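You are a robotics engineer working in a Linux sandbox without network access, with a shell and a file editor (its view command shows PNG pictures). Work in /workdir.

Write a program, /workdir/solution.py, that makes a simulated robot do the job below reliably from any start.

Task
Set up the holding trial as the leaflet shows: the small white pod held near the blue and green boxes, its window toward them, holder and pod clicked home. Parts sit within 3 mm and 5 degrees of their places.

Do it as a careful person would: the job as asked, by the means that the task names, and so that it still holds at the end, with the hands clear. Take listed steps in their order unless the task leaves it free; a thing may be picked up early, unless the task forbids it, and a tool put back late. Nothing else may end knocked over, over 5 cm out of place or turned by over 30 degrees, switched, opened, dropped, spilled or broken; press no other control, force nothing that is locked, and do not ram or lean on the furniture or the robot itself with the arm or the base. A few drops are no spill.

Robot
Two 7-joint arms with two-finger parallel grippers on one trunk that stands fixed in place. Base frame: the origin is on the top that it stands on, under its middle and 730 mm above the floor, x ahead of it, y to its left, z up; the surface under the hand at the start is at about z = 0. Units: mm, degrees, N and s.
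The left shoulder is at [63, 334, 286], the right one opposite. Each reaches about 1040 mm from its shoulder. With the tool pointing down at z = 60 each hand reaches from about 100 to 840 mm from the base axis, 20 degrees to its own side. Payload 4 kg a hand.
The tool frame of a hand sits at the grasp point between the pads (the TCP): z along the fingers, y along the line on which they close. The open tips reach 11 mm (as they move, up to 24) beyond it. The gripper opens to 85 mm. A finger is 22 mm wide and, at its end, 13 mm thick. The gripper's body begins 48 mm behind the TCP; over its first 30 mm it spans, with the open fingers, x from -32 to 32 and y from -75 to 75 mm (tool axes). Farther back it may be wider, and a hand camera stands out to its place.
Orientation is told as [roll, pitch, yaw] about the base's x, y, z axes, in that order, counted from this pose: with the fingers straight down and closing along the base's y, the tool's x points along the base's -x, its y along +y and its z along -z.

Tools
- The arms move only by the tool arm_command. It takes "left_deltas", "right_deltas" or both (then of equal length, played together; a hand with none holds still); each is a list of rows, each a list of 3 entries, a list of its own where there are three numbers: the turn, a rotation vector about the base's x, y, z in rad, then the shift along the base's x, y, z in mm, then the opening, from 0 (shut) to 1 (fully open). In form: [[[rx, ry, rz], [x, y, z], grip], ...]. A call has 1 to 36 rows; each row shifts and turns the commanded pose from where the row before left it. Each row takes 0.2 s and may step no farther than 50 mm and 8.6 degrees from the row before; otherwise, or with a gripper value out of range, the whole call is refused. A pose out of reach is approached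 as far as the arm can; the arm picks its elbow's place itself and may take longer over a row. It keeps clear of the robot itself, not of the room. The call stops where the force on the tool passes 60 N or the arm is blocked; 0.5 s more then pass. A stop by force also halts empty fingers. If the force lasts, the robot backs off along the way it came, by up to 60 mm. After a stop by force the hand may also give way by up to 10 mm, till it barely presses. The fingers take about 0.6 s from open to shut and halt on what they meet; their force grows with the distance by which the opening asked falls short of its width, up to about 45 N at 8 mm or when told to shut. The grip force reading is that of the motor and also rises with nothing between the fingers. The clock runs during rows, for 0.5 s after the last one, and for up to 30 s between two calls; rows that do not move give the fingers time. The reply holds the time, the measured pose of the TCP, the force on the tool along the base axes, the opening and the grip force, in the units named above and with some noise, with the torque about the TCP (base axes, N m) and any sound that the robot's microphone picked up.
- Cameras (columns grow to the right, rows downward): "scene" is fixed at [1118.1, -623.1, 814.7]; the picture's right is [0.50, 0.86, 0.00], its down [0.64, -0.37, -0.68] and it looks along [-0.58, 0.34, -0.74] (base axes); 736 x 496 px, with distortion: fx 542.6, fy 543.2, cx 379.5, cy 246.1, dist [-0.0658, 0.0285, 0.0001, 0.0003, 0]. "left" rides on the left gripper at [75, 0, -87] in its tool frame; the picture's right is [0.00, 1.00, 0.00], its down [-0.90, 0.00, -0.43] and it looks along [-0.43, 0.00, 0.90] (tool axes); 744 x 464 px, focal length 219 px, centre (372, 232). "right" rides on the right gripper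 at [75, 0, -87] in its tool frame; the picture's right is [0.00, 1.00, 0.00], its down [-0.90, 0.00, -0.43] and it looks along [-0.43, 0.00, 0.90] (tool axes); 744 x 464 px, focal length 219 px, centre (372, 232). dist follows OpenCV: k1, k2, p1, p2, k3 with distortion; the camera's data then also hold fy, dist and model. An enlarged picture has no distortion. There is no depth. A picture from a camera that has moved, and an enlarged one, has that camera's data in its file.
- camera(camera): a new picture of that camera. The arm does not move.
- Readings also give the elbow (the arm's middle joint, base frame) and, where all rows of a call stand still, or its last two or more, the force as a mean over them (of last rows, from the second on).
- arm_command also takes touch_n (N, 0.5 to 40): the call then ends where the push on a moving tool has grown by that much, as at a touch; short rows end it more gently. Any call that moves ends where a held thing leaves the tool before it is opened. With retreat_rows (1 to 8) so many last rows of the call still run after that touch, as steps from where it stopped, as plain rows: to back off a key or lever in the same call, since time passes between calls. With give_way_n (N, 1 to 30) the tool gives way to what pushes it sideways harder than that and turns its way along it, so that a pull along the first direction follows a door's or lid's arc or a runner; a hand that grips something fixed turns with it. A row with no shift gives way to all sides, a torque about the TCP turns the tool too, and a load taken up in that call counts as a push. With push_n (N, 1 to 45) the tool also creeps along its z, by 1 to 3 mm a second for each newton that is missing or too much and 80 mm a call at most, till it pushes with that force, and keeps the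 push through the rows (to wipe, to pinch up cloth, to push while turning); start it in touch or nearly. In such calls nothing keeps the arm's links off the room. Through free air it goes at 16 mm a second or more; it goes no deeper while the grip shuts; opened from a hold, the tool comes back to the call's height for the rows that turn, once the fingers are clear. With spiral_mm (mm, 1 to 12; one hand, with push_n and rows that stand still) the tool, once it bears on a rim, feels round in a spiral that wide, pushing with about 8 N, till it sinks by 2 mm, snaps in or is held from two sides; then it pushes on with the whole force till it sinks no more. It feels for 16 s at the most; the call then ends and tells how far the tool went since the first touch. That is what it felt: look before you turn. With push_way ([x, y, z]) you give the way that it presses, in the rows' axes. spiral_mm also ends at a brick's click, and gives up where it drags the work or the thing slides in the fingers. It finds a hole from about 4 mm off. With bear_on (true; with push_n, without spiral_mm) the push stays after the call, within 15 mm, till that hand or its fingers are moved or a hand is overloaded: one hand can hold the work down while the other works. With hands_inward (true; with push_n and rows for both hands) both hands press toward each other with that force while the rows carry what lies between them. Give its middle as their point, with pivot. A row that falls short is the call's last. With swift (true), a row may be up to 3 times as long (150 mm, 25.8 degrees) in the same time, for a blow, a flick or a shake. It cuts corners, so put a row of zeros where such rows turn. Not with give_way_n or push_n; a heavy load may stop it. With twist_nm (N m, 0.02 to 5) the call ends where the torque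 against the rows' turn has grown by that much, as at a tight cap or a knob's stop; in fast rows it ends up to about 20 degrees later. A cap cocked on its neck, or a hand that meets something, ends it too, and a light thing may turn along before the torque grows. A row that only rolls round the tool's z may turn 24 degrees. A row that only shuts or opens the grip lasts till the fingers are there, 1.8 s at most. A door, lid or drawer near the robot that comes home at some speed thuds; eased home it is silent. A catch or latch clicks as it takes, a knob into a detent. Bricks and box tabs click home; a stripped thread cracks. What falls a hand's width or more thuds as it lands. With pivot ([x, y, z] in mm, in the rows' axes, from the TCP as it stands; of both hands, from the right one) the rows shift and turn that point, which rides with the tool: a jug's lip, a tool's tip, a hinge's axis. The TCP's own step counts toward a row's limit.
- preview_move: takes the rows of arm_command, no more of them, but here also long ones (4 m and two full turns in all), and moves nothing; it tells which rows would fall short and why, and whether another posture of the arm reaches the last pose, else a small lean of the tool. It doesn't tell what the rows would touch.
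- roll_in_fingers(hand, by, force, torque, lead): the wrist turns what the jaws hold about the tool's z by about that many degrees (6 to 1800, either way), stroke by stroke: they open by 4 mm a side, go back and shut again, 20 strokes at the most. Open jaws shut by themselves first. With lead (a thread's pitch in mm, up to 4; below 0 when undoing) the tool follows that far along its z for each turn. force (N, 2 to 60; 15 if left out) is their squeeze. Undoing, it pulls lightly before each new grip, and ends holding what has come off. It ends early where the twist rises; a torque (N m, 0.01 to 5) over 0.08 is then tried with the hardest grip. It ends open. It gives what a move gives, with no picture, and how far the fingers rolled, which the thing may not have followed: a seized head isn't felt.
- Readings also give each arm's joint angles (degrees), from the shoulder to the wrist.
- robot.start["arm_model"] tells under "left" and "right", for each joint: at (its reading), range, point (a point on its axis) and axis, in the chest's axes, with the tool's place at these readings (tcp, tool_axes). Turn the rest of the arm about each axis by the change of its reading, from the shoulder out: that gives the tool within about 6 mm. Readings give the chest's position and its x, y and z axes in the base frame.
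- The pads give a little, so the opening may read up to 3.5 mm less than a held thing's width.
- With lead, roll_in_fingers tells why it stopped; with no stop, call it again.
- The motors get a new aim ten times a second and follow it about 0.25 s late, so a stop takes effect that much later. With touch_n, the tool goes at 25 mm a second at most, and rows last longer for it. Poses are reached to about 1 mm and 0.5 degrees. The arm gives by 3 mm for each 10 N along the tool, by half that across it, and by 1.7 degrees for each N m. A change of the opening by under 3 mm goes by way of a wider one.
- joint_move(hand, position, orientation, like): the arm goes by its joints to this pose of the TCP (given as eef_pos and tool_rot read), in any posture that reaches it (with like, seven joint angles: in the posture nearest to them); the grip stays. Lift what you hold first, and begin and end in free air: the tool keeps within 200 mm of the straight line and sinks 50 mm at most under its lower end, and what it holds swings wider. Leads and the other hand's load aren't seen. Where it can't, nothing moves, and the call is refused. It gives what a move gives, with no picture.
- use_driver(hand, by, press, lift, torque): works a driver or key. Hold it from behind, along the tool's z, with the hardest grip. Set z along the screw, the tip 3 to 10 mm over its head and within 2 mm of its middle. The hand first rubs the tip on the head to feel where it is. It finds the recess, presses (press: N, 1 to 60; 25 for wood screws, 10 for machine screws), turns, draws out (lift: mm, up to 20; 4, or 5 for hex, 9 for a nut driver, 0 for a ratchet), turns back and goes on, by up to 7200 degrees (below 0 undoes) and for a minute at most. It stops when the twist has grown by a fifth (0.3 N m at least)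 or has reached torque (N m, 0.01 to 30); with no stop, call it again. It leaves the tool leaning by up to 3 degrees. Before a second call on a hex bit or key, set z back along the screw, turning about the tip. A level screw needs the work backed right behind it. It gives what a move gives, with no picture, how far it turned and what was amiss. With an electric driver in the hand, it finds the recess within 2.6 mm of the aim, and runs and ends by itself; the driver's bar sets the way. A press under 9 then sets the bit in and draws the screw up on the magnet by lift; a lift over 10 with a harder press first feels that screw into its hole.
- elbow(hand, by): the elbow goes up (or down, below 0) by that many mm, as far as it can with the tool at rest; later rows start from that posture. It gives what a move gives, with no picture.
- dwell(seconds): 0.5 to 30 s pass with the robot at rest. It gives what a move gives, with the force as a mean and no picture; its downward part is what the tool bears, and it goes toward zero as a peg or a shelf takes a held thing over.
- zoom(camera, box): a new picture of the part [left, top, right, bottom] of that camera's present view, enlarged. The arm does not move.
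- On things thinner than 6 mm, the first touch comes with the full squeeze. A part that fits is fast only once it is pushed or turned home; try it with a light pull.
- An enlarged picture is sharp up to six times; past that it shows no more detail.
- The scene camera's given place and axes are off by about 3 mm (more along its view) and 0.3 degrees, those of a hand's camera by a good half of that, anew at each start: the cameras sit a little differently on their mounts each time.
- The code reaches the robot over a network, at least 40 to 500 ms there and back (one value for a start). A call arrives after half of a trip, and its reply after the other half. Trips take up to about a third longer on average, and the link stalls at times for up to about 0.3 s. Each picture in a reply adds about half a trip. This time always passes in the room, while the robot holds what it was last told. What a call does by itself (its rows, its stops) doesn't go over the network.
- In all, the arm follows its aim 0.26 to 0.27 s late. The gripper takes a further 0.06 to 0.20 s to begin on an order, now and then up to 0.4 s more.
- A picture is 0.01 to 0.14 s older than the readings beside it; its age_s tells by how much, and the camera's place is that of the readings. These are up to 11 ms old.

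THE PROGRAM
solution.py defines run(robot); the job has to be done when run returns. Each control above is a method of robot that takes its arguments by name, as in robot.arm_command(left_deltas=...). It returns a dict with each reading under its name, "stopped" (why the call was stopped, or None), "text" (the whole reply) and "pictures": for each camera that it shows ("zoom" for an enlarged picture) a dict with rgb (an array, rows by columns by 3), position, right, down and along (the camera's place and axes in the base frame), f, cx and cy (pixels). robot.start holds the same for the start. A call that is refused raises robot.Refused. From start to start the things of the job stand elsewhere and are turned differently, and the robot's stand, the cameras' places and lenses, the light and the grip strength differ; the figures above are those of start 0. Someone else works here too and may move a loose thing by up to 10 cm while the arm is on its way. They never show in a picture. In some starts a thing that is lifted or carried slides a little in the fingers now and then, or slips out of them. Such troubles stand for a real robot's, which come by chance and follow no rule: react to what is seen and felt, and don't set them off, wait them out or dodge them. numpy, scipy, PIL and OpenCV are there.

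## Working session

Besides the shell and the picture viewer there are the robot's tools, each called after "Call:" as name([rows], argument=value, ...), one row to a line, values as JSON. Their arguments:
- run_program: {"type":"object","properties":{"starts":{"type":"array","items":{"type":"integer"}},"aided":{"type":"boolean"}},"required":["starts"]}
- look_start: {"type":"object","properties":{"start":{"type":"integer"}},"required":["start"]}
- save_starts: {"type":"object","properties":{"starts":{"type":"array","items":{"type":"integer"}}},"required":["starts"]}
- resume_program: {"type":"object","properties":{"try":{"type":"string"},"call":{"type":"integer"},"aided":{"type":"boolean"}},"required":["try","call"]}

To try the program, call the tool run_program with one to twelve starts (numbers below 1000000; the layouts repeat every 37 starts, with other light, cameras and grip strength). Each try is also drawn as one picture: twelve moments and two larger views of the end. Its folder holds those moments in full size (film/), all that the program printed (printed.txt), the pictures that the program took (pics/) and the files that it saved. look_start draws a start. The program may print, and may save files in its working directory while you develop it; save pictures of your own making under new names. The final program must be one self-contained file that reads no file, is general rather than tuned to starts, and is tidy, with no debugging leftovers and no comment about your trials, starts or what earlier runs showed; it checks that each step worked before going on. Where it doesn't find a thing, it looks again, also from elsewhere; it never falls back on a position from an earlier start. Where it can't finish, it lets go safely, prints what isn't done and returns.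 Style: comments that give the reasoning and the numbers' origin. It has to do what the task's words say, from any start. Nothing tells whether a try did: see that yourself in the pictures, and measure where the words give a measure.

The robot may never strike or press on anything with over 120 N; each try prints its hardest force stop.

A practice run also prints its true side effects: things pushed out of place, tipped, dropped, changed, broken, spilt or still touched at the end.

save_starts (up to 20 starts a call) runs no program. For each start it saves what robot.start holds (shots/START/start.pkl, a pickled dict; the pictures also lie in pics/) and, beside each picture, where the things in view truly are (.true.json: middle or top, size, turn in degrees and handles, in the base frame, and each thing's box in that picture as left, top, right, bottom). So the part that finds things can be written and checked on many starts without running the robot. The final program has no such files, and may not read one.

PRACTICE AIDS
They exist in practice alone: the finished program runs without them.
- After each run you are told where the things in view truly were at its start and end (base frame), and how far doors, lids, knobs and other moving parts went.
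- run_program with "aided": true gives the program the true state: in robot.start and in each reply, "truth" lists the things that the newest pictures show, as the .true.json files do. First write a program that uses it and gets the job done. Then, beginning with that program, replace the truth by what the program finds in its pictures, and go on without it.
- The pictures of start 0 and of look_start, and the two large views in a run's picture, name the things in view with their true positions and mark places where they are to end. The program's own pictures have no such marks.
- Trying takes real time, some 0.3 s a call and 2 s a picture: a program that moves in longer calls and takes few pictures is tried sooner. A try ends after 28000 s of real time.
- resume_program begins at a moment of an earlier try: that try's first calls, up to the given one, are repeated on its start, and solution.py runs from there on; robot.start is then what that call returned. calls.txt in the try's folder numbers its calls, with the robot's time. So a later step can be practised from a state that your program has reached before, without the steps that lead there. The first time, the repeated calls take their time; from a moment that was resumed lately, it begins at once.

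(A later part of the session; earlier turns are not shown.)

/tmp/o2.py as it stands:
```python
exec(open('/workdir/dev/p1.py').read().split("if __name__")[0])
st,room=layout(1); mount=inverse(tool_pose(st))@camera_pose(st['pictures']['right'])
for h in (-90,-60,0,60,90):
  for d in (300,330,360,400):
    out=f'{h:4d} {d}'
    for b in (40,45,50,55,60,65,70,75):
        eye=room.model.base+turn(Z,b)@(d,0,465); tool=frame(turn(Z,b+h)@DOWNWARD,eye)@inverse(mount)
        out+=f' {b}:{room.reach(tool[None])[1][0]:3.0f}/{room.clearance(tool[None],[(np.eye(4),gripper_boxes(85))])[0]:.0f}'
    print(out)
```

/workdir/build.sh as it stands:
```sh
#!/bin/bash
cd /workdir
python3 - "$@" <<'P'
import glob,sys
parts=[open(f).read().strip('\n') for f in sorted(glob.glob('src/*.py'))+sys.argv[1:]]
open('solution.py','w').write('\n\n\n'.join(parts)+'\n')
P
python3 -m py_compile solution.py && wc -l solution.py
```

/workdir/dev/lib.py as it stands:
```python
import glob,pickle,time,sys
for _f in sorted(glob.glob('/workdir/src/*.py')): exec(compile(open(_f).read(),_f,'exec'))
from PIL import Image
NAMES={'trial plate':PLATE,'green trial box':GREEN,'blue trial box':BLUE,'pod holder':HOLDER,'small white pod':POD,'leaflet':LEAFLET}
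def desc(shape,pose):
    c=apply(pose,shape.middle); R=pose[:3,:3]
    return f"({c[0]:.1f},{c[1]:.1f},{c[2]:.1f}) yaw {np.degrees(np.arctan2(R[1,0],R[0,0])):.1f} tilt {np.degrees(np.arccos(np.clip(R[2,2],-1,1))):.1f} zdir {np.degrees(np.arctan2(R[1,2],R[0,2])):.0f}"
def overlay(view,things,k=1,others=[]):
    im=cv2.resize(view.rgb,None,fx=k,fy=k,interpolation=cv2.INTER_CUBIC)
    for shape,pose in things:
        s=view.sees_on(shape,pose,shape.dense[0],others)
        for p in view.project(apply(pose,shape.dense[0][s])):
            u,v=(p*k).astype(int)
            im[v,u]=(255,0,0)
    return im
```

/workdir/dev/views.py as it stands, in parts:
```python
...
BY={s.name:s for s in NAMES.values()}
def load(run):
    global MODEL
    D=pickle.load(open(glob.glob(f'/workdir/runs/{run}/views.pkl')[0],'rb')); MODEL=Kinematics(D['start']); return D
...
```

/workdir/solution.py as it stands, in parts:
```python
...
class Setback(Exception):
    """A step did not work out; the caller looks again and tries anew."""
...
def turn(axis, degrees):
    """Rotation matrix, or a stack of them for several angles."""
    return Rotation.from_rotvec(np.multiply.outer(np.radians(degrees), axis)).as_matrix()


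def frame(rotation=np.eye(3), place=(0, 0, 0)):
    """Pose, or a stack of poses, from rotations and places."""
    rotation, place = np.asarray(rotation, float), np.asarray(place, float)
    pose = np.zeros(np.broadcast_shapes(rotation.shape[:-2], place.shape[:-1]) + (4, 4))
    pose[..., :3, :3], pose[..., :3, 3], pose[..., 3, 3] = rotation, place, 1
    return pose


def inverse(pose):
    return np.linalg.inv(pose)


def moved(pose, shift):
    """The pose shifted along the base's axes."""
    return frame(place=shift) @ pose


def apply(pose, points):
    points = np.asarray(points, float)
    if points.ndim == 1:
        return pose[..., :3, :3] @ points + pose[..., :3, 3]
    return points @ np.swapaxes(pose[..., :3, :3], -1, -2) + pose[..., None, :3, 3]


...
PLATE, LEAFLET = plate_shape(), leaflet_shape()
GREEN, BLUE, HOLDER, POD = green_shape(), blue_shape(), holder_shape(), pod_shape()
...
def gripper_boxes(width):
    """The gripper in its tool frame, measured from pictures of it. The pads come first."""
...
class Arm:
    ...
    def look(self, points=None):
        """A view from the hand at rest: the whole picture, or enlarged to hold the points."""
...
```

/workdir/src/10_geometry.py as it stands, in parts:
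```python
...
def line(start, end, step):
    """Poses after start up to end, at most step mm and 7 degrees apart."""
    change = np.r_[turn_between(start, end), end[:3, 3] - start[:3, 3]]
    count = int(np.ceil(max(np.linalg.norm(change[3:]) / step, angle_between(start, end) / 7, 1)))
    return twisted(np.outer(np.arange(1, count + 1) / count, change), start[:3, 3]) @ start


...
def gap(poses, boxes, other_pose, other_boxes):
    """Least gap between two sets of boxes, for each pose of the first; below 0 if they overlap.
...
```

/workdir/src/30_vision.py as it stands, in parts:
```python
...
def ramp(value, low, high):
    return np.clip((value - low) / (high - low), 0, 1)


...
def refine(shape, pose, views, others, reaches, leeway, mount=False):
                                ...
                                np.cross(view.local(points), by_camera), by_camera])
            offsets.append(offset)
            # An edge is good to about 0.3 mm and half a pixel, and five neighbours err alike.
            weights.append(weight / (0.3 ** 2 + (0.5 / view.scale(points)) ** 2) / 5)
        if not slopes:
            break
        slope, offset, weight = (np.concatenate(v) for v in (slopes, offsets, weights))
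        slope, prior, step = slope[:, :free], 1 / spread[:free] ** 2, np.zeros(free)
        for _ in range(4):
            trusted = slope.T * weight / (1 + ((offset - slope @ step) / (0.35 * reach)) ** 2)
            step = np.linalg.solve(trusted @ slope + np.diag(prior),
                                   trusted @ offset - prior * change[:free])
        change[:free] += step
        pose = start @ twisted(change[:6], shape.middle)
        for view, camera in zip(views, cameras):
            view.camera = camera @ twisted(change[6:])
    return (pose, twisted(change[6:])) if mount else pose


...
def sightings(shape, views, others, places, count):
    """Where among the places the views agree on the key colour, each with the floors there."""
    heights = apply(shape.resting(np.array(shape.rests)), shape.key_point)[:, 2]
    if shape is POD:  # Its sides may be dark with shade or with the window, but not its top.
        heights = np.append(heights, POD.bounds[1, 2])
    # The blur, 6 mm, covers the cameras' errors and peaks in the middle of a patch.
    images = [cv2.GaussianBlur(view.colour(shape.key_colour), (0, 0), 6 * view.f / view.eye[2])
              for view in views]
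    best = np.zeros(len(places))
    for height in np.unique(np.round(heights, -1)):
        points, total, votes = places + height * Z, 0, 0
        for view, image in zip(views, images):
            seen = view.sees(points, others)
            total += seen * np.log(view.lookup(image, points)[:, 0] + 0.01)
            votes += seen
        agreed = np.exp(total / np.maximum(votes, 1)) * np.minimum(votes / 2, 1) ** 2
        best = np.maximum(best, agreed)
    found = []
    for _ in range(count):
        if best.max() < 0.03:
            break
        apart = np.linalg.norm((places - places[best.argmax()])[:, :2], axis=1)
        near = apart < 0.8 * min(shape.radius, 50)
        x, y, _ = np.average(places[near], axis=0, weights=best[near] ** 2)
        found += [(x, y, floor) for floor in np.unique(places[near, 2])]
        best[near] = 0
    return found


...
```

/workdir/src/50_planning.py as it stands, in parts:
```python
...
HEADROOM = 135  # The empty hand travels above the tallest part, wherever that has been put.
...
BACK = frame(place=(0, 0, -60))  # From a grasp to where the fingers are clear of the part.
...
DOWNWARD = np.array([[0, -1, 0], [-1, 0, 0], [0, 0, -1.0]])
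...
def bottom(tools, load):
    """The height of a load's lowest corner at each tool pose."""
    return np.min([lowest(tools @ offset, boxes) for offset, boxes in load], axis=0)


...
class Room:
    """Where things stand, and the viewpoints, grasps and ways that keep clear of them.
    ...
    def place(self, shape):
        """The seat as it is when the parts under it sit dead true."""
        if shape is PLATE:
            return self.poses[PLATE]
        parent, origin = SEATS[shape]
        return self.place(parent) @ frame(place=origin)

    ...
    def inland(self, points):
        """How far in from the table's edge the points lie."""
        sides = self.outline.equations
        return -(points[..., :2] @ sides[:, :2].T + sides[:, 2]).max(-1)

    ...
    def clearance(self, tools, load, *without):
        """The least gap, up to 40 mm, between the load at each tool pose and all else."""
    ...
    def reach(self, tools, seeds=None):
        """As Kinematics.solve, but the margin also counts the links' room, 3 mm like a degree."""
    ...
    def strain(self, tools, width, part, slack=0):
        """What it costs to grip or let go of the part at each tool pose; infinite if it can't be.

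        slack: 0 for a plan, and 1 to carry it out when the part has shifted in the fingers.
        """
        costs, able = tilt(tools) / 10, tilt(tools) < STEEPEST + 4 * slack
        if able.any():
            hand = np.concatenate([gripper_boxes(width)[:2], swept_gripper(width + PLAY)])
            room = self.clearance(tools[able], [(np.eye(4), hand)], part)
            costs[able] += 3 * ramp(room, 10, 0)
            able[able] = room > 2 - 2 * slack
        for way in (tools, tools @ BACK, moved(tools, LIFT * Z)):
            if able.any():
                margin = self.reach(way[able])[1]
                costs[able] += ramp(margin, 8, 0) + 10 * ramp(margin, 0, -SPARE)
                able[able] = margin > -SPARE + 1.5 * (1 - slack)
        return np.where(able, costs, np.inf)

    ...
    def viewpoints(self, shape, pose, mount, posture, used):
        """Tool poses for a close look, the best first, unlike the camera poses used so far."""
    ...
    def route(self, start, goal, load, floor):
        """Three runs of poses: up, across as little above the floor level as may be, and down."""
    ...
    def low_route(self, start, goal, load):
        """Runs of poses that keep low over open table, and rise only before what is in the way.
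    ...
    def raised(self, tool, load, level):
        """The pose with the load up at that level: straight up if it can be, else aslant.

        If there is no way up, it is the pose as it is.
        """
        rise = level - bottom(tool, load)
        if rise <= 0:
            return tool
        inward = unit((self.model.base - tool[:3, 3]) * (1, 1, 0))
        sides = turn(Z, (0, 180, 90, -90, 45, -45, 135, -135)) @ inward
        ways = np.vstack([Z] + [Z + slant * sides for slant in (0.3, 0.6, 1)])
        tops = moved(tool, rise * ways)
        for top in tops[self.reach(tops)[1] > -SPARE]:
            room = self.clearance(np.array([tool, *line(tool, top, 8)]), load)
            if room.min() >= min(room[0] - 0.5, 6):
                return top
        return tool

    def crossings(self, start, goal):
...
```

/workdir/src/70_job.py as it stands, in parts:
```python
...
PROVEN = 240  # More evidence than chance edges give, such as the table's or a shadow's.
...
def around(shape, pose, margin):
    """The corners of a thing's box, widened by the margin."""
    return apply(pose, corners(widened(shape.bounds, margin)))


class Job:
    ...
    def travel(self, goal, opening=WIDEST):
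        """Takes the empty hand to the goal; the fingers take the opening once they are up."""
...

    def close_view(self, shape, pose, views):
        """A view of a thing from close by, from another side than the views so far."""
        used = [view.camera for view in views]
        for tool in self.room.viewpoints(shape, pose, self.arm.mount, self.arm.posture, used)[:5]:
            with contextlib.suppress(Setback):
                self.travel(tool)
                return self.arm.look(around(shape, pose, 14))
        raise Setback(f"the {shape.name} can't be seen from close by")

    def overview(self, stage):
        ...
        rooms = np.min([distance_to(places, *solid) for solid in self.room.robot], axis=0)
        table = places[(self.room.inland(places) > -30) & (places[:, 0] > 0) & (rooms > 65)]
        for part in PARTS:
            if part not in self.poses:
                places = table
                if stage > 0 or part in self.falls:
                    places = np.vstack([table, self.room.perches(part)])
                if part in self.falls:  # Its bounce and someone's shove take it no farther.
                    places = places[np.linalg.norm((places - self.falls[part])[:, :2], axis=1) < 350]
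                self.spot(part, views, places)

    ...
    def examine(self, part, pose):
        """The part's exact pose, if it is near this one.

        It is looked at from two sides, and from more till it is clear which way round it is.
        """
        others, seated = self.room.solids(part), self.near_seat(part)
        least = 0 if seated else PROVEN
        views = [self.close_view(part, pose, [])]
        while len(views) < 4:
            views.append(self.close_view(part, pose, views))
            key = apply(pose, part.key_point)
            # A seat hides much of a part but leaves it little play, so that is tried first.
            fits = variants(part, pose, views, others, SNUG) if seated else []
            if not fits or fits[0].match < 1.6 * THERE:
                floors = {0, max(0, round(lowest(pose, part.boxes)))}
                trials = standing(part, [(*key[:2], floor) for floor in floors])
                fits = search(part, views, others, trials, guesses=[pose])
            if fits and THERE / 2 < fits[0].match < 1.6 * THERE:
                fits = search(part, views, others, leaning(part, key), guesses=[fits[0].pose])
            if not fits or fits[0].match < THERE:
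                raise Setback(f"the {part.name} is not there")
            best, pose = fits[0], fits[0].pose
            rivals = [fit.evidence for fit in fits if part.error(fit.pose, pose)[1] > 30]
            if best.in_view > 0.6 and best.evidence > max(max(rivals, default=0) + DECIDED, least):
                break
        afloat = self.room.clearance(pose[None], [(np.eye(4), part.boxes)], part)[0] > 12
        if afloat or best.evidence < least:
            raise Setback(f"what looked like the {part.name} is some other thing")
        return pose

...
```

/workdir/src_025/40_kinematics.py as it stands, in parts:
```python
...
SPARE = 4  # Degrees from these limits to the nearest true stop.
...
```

```bash
cd /workdir; python3 - <<'P'
import re
def sub(f,a,b):
    t=open(f).read(); assert t.count(a)==1,(f,a,t.count(a)); open(f,'w').write(t.replace(a,b))
J='src/70_job.py'
sub(J,'''                    places = places[np.linalg.norm((places - self.falls[part])[:, :2], axis=1) < 350]
''','''                    away = np.linalg.norm((places - self.falls[part])[:, :2], axis=1)
                    places = places[away < 350]
''')
sub(J,'''    def close_view(self, shape, pose, views):
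        """A view of a thing from close by, from another side than the views so far."""
        used = [view.camera for view in views]
        for tool in self.room.viewpoints(shape, pose, self.arm.mount, self.arm.posture, used)[:5]:
            with contextlib.suppress(Setback):
                self.travel(tool)
                return self.arm.look(around(shape, pose, 14))
        raise Setback(f"the {shape.name} can't be seen from close by")
''','''    def add_views(self, shape, pose, views, count):
        """Adds close views of a thing, each from a new side, and tells whether there are count."""
        for _ in range(count - len(views)):
            used = [view.camera for view in views]
            tools = self.room.viewpoints(shape, pose, self.arm.mount, self.arm.posture, used)
            for tool in tools[:5]:
                with contextlib.suppress(Setback):
                    self.travel(tool)
                    views.append(self.arm.look(around(shape, pose, 14)))
                    break
        if len(views) < 2:
            raise Setback(f"the {shape.name} can't be seen from close by")
        return len(views) == count
''')
sub(J,'''        for _ in range(4):
            views.append(self.close_view(PLATE, pose, views))
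''','''        self.add_views(PLATE, pose, views, 4)
''')
sub(J,'''        least = 0 if seated else PROVEN
        views = [self.close_view(part, pose, [])]
        while len(views) < 4:
            views.append(self.close_view(part, pose, views))
''','''        views, least = [], 0 if seated else PROVEN
        for count in (2, 3, 4):
            if not self.add_views(part, pose, views, count):
                break
''')
sub('src/30_vision.py','if best.max() < 0.03:','if best.max(initial=0) < 0.03:')
P2='src/50_planning.py'
sub(P2,'''            room = self.clearance(tools[able], [(np.eye(4), hand)], part)
            costs[able] += 3 * ramp(room, 10, 0)
            able[able] = room > 2 - 2 * slack
''','''            room = self.clearance(tools[able], [(np.eye(4), hand)], part)
            # What stands beside the table is unknown, so the wrist had better stay over it.
            overhang = -self.inland(apply(tools[able], -self.model.wrist_length * Z))
            costs[able] += 3 * ramp(room, 10, 0) + 3 * ramp(overhang, 0, 120)
            able[able] = room > 2 - 2 * slack
''')
P
./build.sh; awk 'length>100' solution.py
cat > dev/p3.py <<'P'
exec(open('/workdir/dev/views.py').read().split("if __name__")[0])
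def room_of(d):
    r=Room(MODEL); r.poses.update({BY[k]:p for k,p in d['poses'].items()}); return r
D=load('026_start131'); print(MODEL.wrist_length)
for i in (256,268):
    d=D['views'][i]; r=room_of(d); load_=[(np.eye(4),gripper_boxes(28)),(d['hold'],POD.boxes)]
    tgt=frame(np.eye(3),(338,-96,20))@frame(turn(Z,180))
    for h in range(0,360,60):
      try:
        t=time.time(); runs=r.low_route(d['tool'],frame(turn(Z,h),(500,-150,25))@inverse(d['hold']),load_); print(i,h,[np.round(x[-1][:3,3]).tolist() for x in runs],f'{time.time()-t:.1f}')
      except Setback as e: print(i,h,e,f'{time.time()-t:.1f}')
del D
for run,i,c,yaw,tl in (('026_start111',39,(523.3,-308.6,115.3),133.5,0),('026_start124',95,(440.2,-250,191.9),129.4,0)):
    D=load(run); d=D['views'][i]; r=room_of(d); part=BY[d['held']]
    tool=r.place(part)@inverse(d['hold'])
    for up in (100,130,160,200):
        a=moved(tool,up*Z)@BACK; print(run,up,np.round(r.reach(a[None])[1],1),np.round(r.reach(a[None])[0]),end=' ')
        eye=MODEL.base+turn(Z,-45)@(400,0,465); goal=frame(turn(Z,45)@DOWNWARD,eye)@inverse(d['mount'])
        try: r.route(a,goal,[(np.eye(4),gripper_boxes(85))],HEADROOM); print('ok')
        except Setback as e: print(e)
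    del D
P
OMP_NUM_THREADS=1 python3 dev/p3.py
```

```text
1839 solution.py
309.5000807754369
256 0 there is no clear way for the hand 3.2
256 60 there is no clear way for the hand 3.6
256 120 there is no clear way for the hand 2.8
256 180 there is no clear way for the hand 2.9
256 240 there is no clear way for the hand 2.9
256 300 there is no clear way for the hand 3.1
268 0 there is no clear way for the hand 3.6
268 60 there is no clear way for the hand 4.4
268 120 there is no clear way for the hand 2.6
268 180 there is no clear way for the hand 2.7
268 240 there is no clear way for the hand 3.4
268 300 there is no clear way for the hand 2.9
026_start111 100 [-7.9] [[-14.  60.   0.  32. -23. 121. 142.]] ok
026_start111 130 [-13.] [[-14.  60.   0.  26. -24. 126. 140.]] ok
026_start111 160 [-19.3] [[-14.  62.   0.  18. -27. 132. 136.]] ok
026_start111 200 [-99.] [[ -14.  131.    0.    5. -166.  120.  -17.]] there is no clear way for the hand
026_start124 100 [-6.9] [[-12.  54.   0.  48. -29. 120. 142.]] ok
026_start124 130 [-10.9] [[-12.  53.   0.  44. -30. 124. 139.]] ok
026_start124 160 [-15.1] [[-12.  53.   0.  40. -32. 128. 136.]] ok
026_start124 200 [-21.4] [[-12.  53.   0.  32. -36. 134. 130.]] ok
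```

```bash
cd /workdir; OMP_NUM_THREADS=1 timeout 560 python3 dev/o2.py 026_start115:pod:51:4 026_start125:pod:81:4 026_start131:pod:107:4 026_start133:holder:70:4 026_start139:pod:102:4 026_start139:holder:42:4
```

```text
026_start115:pod:51:4 truth [537.0, -320.0, 137.0] 131.0 0 30s ['blu', 'gre', 'hol', 'lea', 'pla']
     (536.1,-319.5,138.7) yaw 129.7 tilt 1.2 zdir -23 m0.70 e489
     (590.7,-304.7,81.4) yaw -134.9 tilt 174.2 zdir 36 m0.27 e16
026_start125:pod:81:4 truth [471.0, -238.0, 133.0] 135.0 18 31s ['blu', 'gre', 'hol', 'lea', 'pla']
     (471.3,-238.2,133.4) yaw 134.4 tilt 18.2 zdir 134 m0.78 e772
     (484.4,-187.8,45.1) yaw -135.0 tilt 176.5 zdir 103 m0.27 e50
     (462.3,-271.0,112.9) yaw 49.1 tilt 7.9 zdir -97 m0.24 e13
026_start131:pod:107:4 truth [479.0, -288.0, 44.0] -39.0 101 32s ['blu', 'gre', 'hol', 'lea', 'pla']
     (480.0,-288.5,40.5) yaw -43.5 tilt 100.8 zdir -139 m0.57 e546
     (481.1,-298.4,94.6) yaw -139.3 tilt 8.0 zdir 5 m0.31 e151
     (522.1,-227.1,70.2) yaw -135.0 tilt 103.1 zdir -45 m0.31 e116
026_start133:holder:70:4 truth [494.0, -261.0, 69.0] 135.0 47 18s ['blu', 'gre', 'lea', 'pla', 'pod']
     (482.2,-247.3,80.5) yaw 124.0 tilt 79.1 zdir -46 m0.31 e247
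     (540.7,-305.8,126.4) yaw -66.4 tilt 101.4 zdir 134 m0.26 e67
     (479.4,-318.7,94.1) yaw 8.7 tilt 96.7 zdir 52 m0.21 e-68
026_start139:pod:102:4 truth [619.0, -371.0, 135.0] 143.0 40 24s ['blu', 'gre', 'hol', 'lea', 'pla']
     (622.2,-373.8,119.1) yaw -157.4 tilt 95.0 zdir -127 m0.40 e179
     (640.9,-355.1,72.7) yaw 46.5 tilt 8.4 zdir -136 m0.34 e91
     (668.9,-392.4,112.3) yaw 45.0 tilt 82.3 zdir -46 m0.29 e65
026_start139:holder:42:4 truth [568.0, -398.0, 73.0] 121.0 0 11s ['blu', 'gre', 'lea', 'pla', 'pod']
     (568.7,-398.1,72.3) yaw 120.5 tilt 1.5 zdir 134 m0.49 e823
     (599.0,-433.9,58.5) yaw -134.0 tilt 89.3 zdir 128 m0.22 e95
```

```bash
cd /workdir; cat > dev/p4.py <<'P'
exec(open('/workdir/dev/views.py').read().split("if __name__")[0])
def room_of(d):
    r=Room(MODEL); r.poses.update({BY[k]:p for k,p in d['poses'].items()}); return r
D=load('026_start131')
for i in (256,268):
    d=D['views'][i]; r=room_of(d); L=[(np.eye(4),gripper_boxes(28)),(d['hold'],POD.boxes)]; tool=d['tool']
    print(list(d['poses']),'bottom',bottom(tool,L),'reach',r.reach(tool[None]),'clear',[r.clearance(tool[None],[l]) for l in L])
    for s,p in r.poses.items(): print('  ',s.name,[np.round(gap((tool@o)[None],b,p,s.boxes),1) for o,b in L])
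    for level in (45,60,90,120,150): 
        t=r.raised(tool,L,level); print(level,np.round((t-tool)[:3,3]),np.round(r.reach(t[None])[1]),r.clearance(t[None],L))
    for up in (0,10,20,40,60,80): t=moved(tool,up*Z); print('up',up,np.round(r.reach(t[None])[1]),[np.round(r.clearance(t[None],[l]),1) for l in L])
P
OMP_NUM_THREADS=1 python3 dev/p4.py; OMP_NUM_THREADS=1 python3 dev/views.py 026_start131 253 254 255 256
```

```text
['plate', 'leaflet', 'green box', 'blue box', 'holder'] bottom 46.64443076831527 reach (array([[-33.00690714,  49.25349078,   0.        , 107.56821153,
        -53.84883458,  66.51464706, 110.93138157]]), array([10.18226277])) clear [array([12.21036148]), array([3.43990898])]
   plate [array([41.1], dtype=float32), array([24.4], dtype=float32)]
   leaflet [array([50.3], dtype=float32), array([160.9], dtype=float32)]
   green box [array([18.6], dtype=float32), array([17.7], dtype=float32)]
   blue box [array([12.2], dtype=float32), array([3.4], dtype=float32)]
   holder [array([17.3], dtype=float32), array([7.], dtype=float32)]
45 [0. 0. 0.] [10.] [3.43990898]
60 [0. 0. 0.] [10.] [3.43990898]
90 [0. 0. 0.] [10.] [3.43990898]
120 [0. 0. 0.] [10.] [3.43990898]
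150 [0. 0. 0.] [10.] [3.43990898]
up 0 [10.] [array([12.2]), array([3.4])]
up 10 [11.] [array([12.2]), array([1.])]
up 20 [11.] [array([12.3]), array([-2.1])]
up 40 [12.] [array([12.3]), array([1.4])]
up 60 [13.] [array([26.9]), array([17.])]
up 80 [14.] [array([40.]), array([32.7])]
['plate', 'leaflet', 'green box', 'blue box', 'holder'] bottom 46.11949710773248 reach (array([[-32.46111297,  49.04647083,   0.        , 108.22888367,
        -54.46148823,  65.53703895, -68.18180096]]), array([10.55630728])) clear [array([9.59769821]), array([4.27599716])]
   plate [array([39.2], dtype=float32), array([23.4], dtype=float32)]
   leaflet [array([49.2], dtype=float32), array([162.], dtype=float32)]
   green box [array([15.4], dtype=float32), array([17.8], dtype=float32)]
   blue box [array([9.6], dtype=float32), array([4.3], dtype=float32)]
   holder [array([14.5], dtype=float32), array([6.5], dtype=float32)]
45 [0. 0. 0.] [11.] [4.27599716]
60 [0. 0. 0.] [11.] [4.27599716]
90 [0. 0. 0.] [11.] [4.27599716]
120 [0. 0. 0.] [11.] [4.27599716]
150 [0. 0. 0.] [11.] [4.27599716]
up 0 [11.] [array([9.6]), array([4.3])]
up 10 [11.] [array([9.6]), array([0.6])]
up 20 [11.] [array([9.6]), array([-2.9])]
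up 40 [12.] [array([9.6]), array([0.3])]
up 60 [13.] [array([23.8]), array([16.2])]
up 80 [14.] [array([39.8]), array([32.])]
```

View /workdir/v.png

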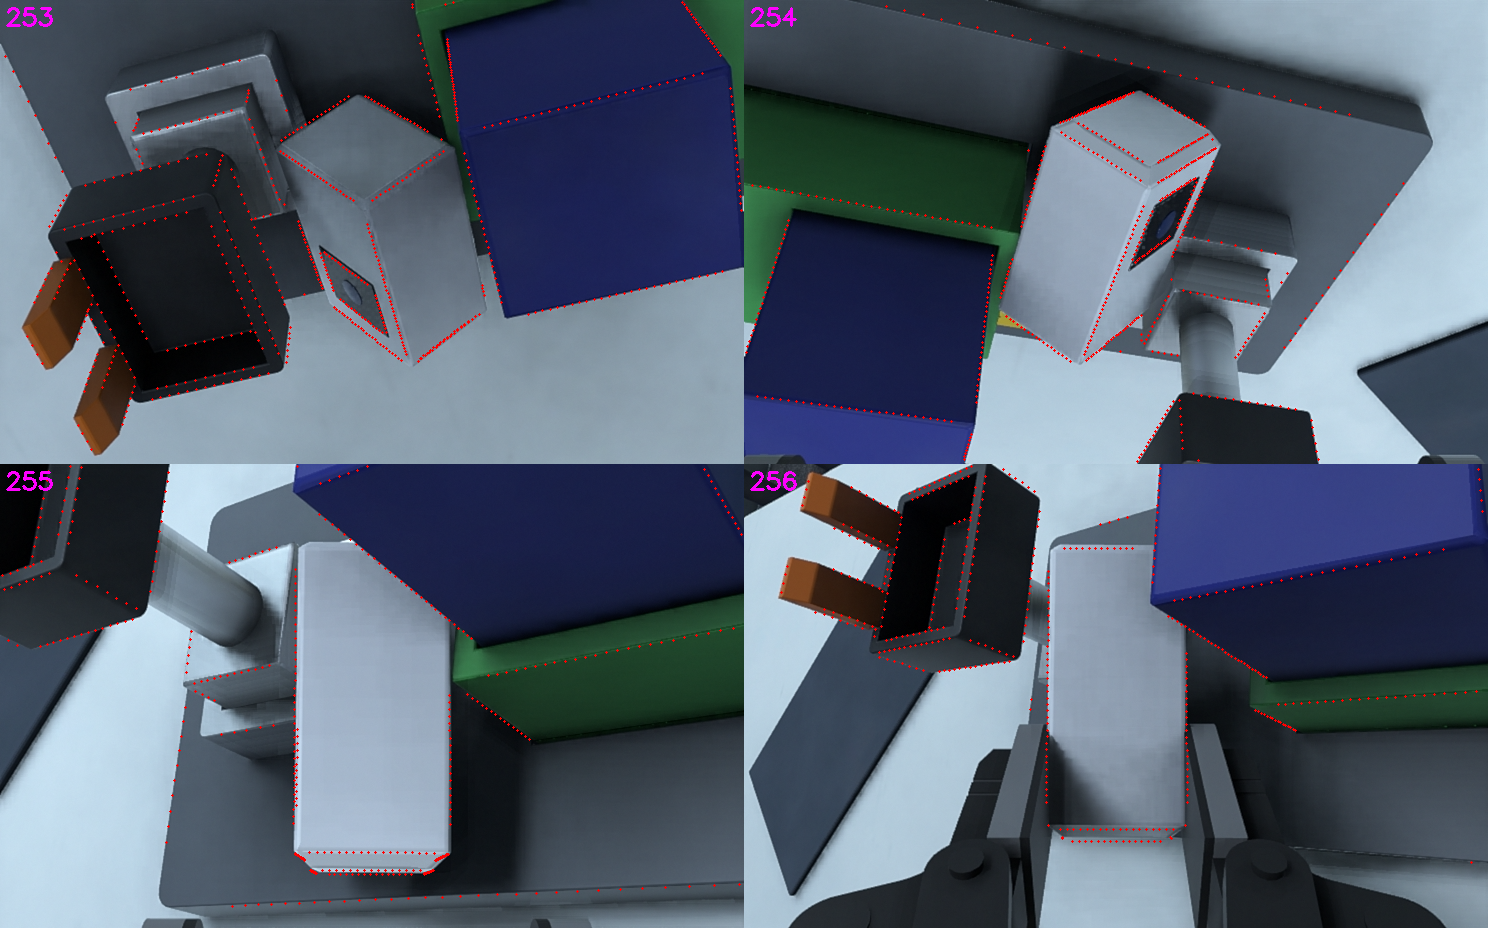

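```bash
cd /workdir; python3 - <<'P'
def sub(f,a,b):
    t=open(f).read(); assert t.count(a)==1,(f,a,t.count(a)); open(f,'w').write(t.replace(a,b))
P2='src/50_planning.py'
sub(P2,'''        ways = np.vstack([Z] + [Z + slant * sides for slant in (0.3, 0.6, 1)])
        tops = moved(tool, rise * ways)
        for top in tops[self.reach(tops)[1] > -SPARE]:
            room = self.clearance(np.array([tool, *line(tool, top, 8)]), load)
            if room.min() >= min(room[0] - 0.5, 6):
                return top
        return tool
''','''        backward = -tool[:3, 2] / max(-tool[2, 2], 0.3)  # The way that the fingers came.
        ways = np.vstack([Z] + [Z + slant * sides for slant in (0.3, 0.6, 1)] + [backward])
        tops, now = moved(tool, rise * ways), self.clearance(tool[None], load)[0]
        best, most = tool, min(now - 0.5, 0)
        for top in tops[self.reach(tops)[1] > -SPARE]:
            room = self.clearance(line(tool, top, 8), load).min()
            if room >= min(now - 0.5, 6):
                return top
            if room > most:
                best, most = top, room
        return best
''')
P
OMP_NUM_THREADS=1 python3 dev/p4.py | grep -E "^[0-9]"; OMP_NUM_THREADS=1 python3 dev/p3.py
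```

```text
45 [0. 0. 0.] [10.] [3.43990898]
60 [ 4.  0. 13.] [11.] [0.62194252]
90 [  0. -13.  43.] [12.] [9.98022842]
120 [22.  1. 73.] [13.] [20.96675491]
150 [ 31.   1. 103.] [14.] [40.]
45 [0. 0. 0.] [11.] [4.27599716]
60 [ 0. -4. 14.] [11.] [1.21342087]
90 [  0. -13.  44.] [12.] [10.15243149]
120 [  1. -22.  74.] [13.] [23.63707733]
150 [  1. -31. 104.] [14.] [40.]
309.5000807754369
256 0 [[513.0, -320.0, 241.0], [454.0, -143.0, 251.0], [500.0, -121.0, 81.0]] 1.9
256 60 [[508.0, -320.0, 226.0], [475.0, -136.0, 236.0], [475.0, -136.0, 81.0]] 1.8
256 120 [[513.0, -320.0, 241.0], [633.0, -101.0, 251.0], [475.0, -164.0, 81.0]] 2.4
256 180 [[495.0, -320.0, 181.0], [500.0, -179.0, 191.0], [500.0, -179.0, 81.0]] 1.3
256 240 [[499.0, -320.0, 196.0], [454.0, -189.0, 206.0], [525.0, -164.0, 81.0]] 1.8
256 300 there is no clear way for the hand 2.9
268 0 [[470.0, -353.0, 209.0], [462.0, -142.0, 220.0], [500.0, -124.0, 80.0]] 1.6
268 60 [[470.0, -357.0, 224.0], [477.0, -137.0, 235.0], [477.0, -137.0, 80.0]] 2.3
268 120 [[470.0, -366.0, 254.0], [649.0, -94.0, 265.0], [477.0, -163.0, 80.0]] 2.8
268 180 [[470.0, -348.0, 194.0], [500.0, -176.0, 205.0], [500.0, -176.0, 80.0]] 1.8
268 240 [[470.0, -348.0, 194.0], [452.0, -189.0, 205.0], [523.0, -163.0, 80.0]] 1.6
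268 300 there is no clear way for the hand 3.5
026_start111 100 [-7.9] [[-14.  60.   0.  32. -23. 121. 142.]] ok
026_start111 130 [-13.] [[-14.  60.   0.  26. -24. 126. 140.]] ok
026_start111 160 [-19.3] [[-14.  62.   0.  18. -27. 132. 136.]] ok
026_start111 200 [-99.] [[ -14.  131.    0.    5. -166.  120.  -17.]] there is no clear way for the hand
026_start124 100 [-6.9] [[-12.  54.   0.  48. -29. 120. 142.]] ok
026_start124 130 [-10.9] [[-12.  53.   0.  44. -30. 124. 139.]] ok
026_start124 160 [-15.1] [[-12.  53.   0.  40. -32. 128. 136.]] ok
026_start124 200 [-21.4] [[-12.  53.   0.  32. -36. 134. 130.]] ok
```

```bash
cd /workdir; (OMP_NUM_THREADS=1 python3 dev/p1.py $(seq 0 18) > /tmp/a.txt 2>&1 &  OMP_NUM_THREADS=1 python3 dev/p1.py $(seq 19 23) $(seq 25 36) > /tmp/b.txt 2>&1; wait); cat /tmp/a.txt /tmp/b.txt | cut -c1-250
```

```text
 0 | g w56 0>0 z17 h30x95 h45x159 | b w50 0>0 z31 h30x69 h75x126 | h STOP w35 40>50 z72 h48x265 @220,20 w45 0>0 z71 h30x365 h60x97 | p STOP w60 0>0 z30 h30x163 @415,-206 w28 30>60 z53 h32x58 h150x123 25s
 1 | g w56 0>0 z17 h45x163 | b w50 0>0 z31 h30x48 h75x166 | h w45 0>0 z71 h30x118 h60x118 | p w38 0>0 z28 h34x70 h150x117 7s
 2 | g w56 20>20 z22 h45x229 | b w50 0>0 z31 h75x267 | h w45 0>0 z71 h30x48 h60x120 | p w38 0>0 z28 h150x135 6s
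 3 | g w56 0>0 z17 h45x147 | b w50 0>0 z31 h30x66 h75x160 | h w45 0>0 z71 h30x22 h60x134 | p w38 50>40 z31 h159x130 6s
 4 | g w56 10>10 z21 h30x20 h45x176 | b w50 0>0 z31 h75x115 | h w45 0>0 z71 h34x120 h60x120 | p w38 0>0 z28 h150x119 6s
 5 | g w56 10>10 z21 h30x90 h45x124 | b w44 0>0 z31 h30x107 h75x166 | h w45 0>0 z71 h34x153 h60x102 | p w38 50>40 z31 h30x50 h165x278 7s
 6 | g w56 0>0 z17 h30x31 h45x185 | b w50 0>0 z31 h30x17 h75x118 | h w45 0>0 z71 h34x54 h60x118 | p w38 0>0 z28 h34x33 h150x134 5s
 7 | g w56 10>10 z21 h30x44 h45x149 | b w44 0>0 z31 h30x143 h75x167 | h w45 0>0 z71 h34x81 h60x121 | p w38 0>0 z28 h150x152 4s
 8 | g w56 0>0 z17 h30x22 h45x172 | b w50 0>0 z31 h30x127 h75x164 | h w45 0>0 z71 h30x9 h60x97 | p w38 0>0 z28 h30x85 h150x129 6s
 9 | g w56 40>40 z31 h45x192 | b w50 20>20 z35 h30x24 h75x169 | h STOP w35 30>30 z79 h30x188 @220,-60 w45 20>20 z70 h30x93 h60x101 | p w38 10>10 z41 h30x23 h150x136 6s
10 | g w56 10>10 z19 h30x84 h45x168 | b w44 0>0 z31 h75x238 | h w45 0>0 z71 h34x27 h60x93 | p w38 0>0 z28 h30x11 h150x110 6s
11 | g w56 20>20 z20 h30x44 h45x273 | b w50 0>0 z31 h30x26 h75x169 | h w45 0>0 z71 h30x24 h60x121 | p w38 0>0 z28 h34x115 h150x130 6s
12 | g w56 0>0 z17 h30x10 h45x164 | b w50 0>0 z31 h75x164 | h w45 20>20 z70 h30x127 h60x122 | p w38 0>0 z28 h30x13 h150x120 6s
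13 | g w56 10>10 z21 h30x176 h45x153 | b w50 0>0 z31 h30x143 h75x167 | h w45 50>40 z78 h83x226 | p w38 0>0 z28 h34x96 h150x120 6s
14 | g w56 0>0 z17 h30x23 h45x161 | b w44 0>0 z31 h30x30 h75x174 | h w45 40>40 z87 h60x288 | p w38 0>0 z28 h150x148 7s
15 | g w56 0>0 z17 h30x93 h45x148 | b w44 0>0 z31 h30x154 h75x145 | h w45 10>10 z71 h90x203 | p w38 0>0 z28 h34x103 h150x107 5s
16 | g w56 0>0 z17 h45x214 | b w50 10>10 z35 h30x132 h75x167 | h w45 0>0 z71 h34x55 h60x99 | p w38 0>0 z28 h30x2 h150x116 5s
17 | g w56 10>10 z21 h30x51 h45x153 | b w44 0>0 z31 h30x40 h75x160 | h w45 0>0 z71 h34x65 h60x102 | p w38 0>0 z28 h150x136 5s
18 | g w56 0>0 z17 h30x47 h45x141 | b w50 0>0 z31 h30x22 h75x159 | h STOP w35 30>60 z68 h53x44 @360,-220 w45 0>0 z71 h30x102 h60x102 | p w38 0>0 z28 h30x8 h150x111 9s
19 | g w56 0>0 z17 h30x18 h45x165 | b w50 0>0 z31 h30x29 h75x164 | h w45 10>10 z69 h30x18 h60x258 | p w38 0>0 z28 h30x115 h150x116 11s
20 | g w56 10>10 z21 h30x104 h45x157 | b w44 0>0 z31 h30x134 h75x148 | h w45 20>20 z82 h60x271 | p w38 0>0 z28 h34x69 h150x103 7s
21 | g w56 0>0 z17 h30x38 h45x171 | b w44 0>0 z31 h75x109 | h w45 0>0 z71 h60x118 | p w38 0>0 z28 h30x96 h150x126 6s
22 | g w56 0>0 z17 h45x180 | b w50 0>0 z31 h30x23 h75x160 | h w45 20>20 z70 h30x152 h60x127 | p w38 0>0 z28 h34x25 h150x122 7s
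23 | g w56 0>0 z17 h30x32 h45x153 | b w50 20>20 z39 h30x202 h75x126 | h w45 0>0 z71 h34x112 h60x107 | p w38 0>0 z28 h30x31 h150x133 7s
25 | g w56 0>0 z17 h30x35 h45x153 | b w44 10>10 z36 h30x207 h75x146 | h w45 0>0 z71 h30x34 h60x107 | p w38 0>0 z28 h34x17 h150x123 6s
26 | g w56 0>0 z17 h30x88 h45x176 | b w50 0>0 z31 h30x117 h75x164 | h w45 20>20 z70 h30x98 h60x122 | p w38 0>0 z28 h34x88 h150x109 8s
27 | g w56 10>10 z21 h30x121 h45x149 | b w50 0>0 z31 h30x16 h75x180 | h w45 10>10 z71 h34x116 h60x123 | p w38 0>0 z28 h30x138 h150x108 7s
28 | g w28 20>20 z39 h30x26 h45x158 | b w50 0>0 z31 h30x17 h75x165 | h STOP w35 30>60 z79 h55x142 @420,-320 w45 0>0 z71 h30x94 h60x111 | p w38 0>0 z28 h34x78 h150x133 9s
29 | g w56 0>0 z17 h30x12 h45x151 | b w50 0>0 z31 h30x10 h75x155 | h w45 0>0 z71 h34x130 h60x99 | p w38 0>0 z28 h30x22 h150x132 4s
30 | g w56 10>10 z21 h30x29 h45x171 | b w50 0>0 z31 h75x177 | h w45 0>0 z71 h30x13 h60x108 | p STOP w28 0>0 z18 h45x62 @415,-206 w28 30>60 z53 h32x58 h150x123 13s
31 | g w28 10>10 z37 h30x32 h45x160 | b w50 10>10 z35 h30x98 h75x161 | h STOP w45 0>0 z80 h30x147 @311,-248 STOP w45 30>60 z76 h50x264 @220,-0 w45 0>0 z71 h30x348 h60x100 | p w38 0>0 z28 h34x61 h150x133 9s
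32 | g w56 0>0 z17 h30x83 h45x157 | b w50 0>0 z31 h30x43 h75x123 | h w45 20>20 z70 h34x141 h60x140 | p w38 0>0 z28 h30x201 h150x115 6s
33 | g w56 0>0 z17 h45x181 | b w44 10>10 z36 h30x200 h75x150 | h STOP w45 30>60 z72 h69x142 @240,-80 w45 0>0 z71 h30x188 h60x94 | p w38 0>0 z28 h30x39 h150x108 10s
34 | g w56 0>0 z17 h30x13 h45x159 | b w44 0>0 z31 h30x18 h75x160 | h w45 0>0 z71 h30x43 h60x108 | p w38 0>0 z28 h30x149 h150x112 5s
35 | g w56 0>0 z17 h60x162 | b w50 0>0 z31 h30x15 h75x150 | h w45 0>0 z71 h60x104 | p w38 0>0 z28 h30x168 h150x98 6s
36 | g w56 20>20 z20 h30x77 h45x169 | b w50 0>0 z31 h30x28 h75x169 | h w45 0>0 z71 h30x65 h60x113 | p w38 0>0 z28 h34x47 h150x120 5s
```

```bash
cd /workdir; ./build.sh dev/trace.py
```

```text
1939 solution.py
```

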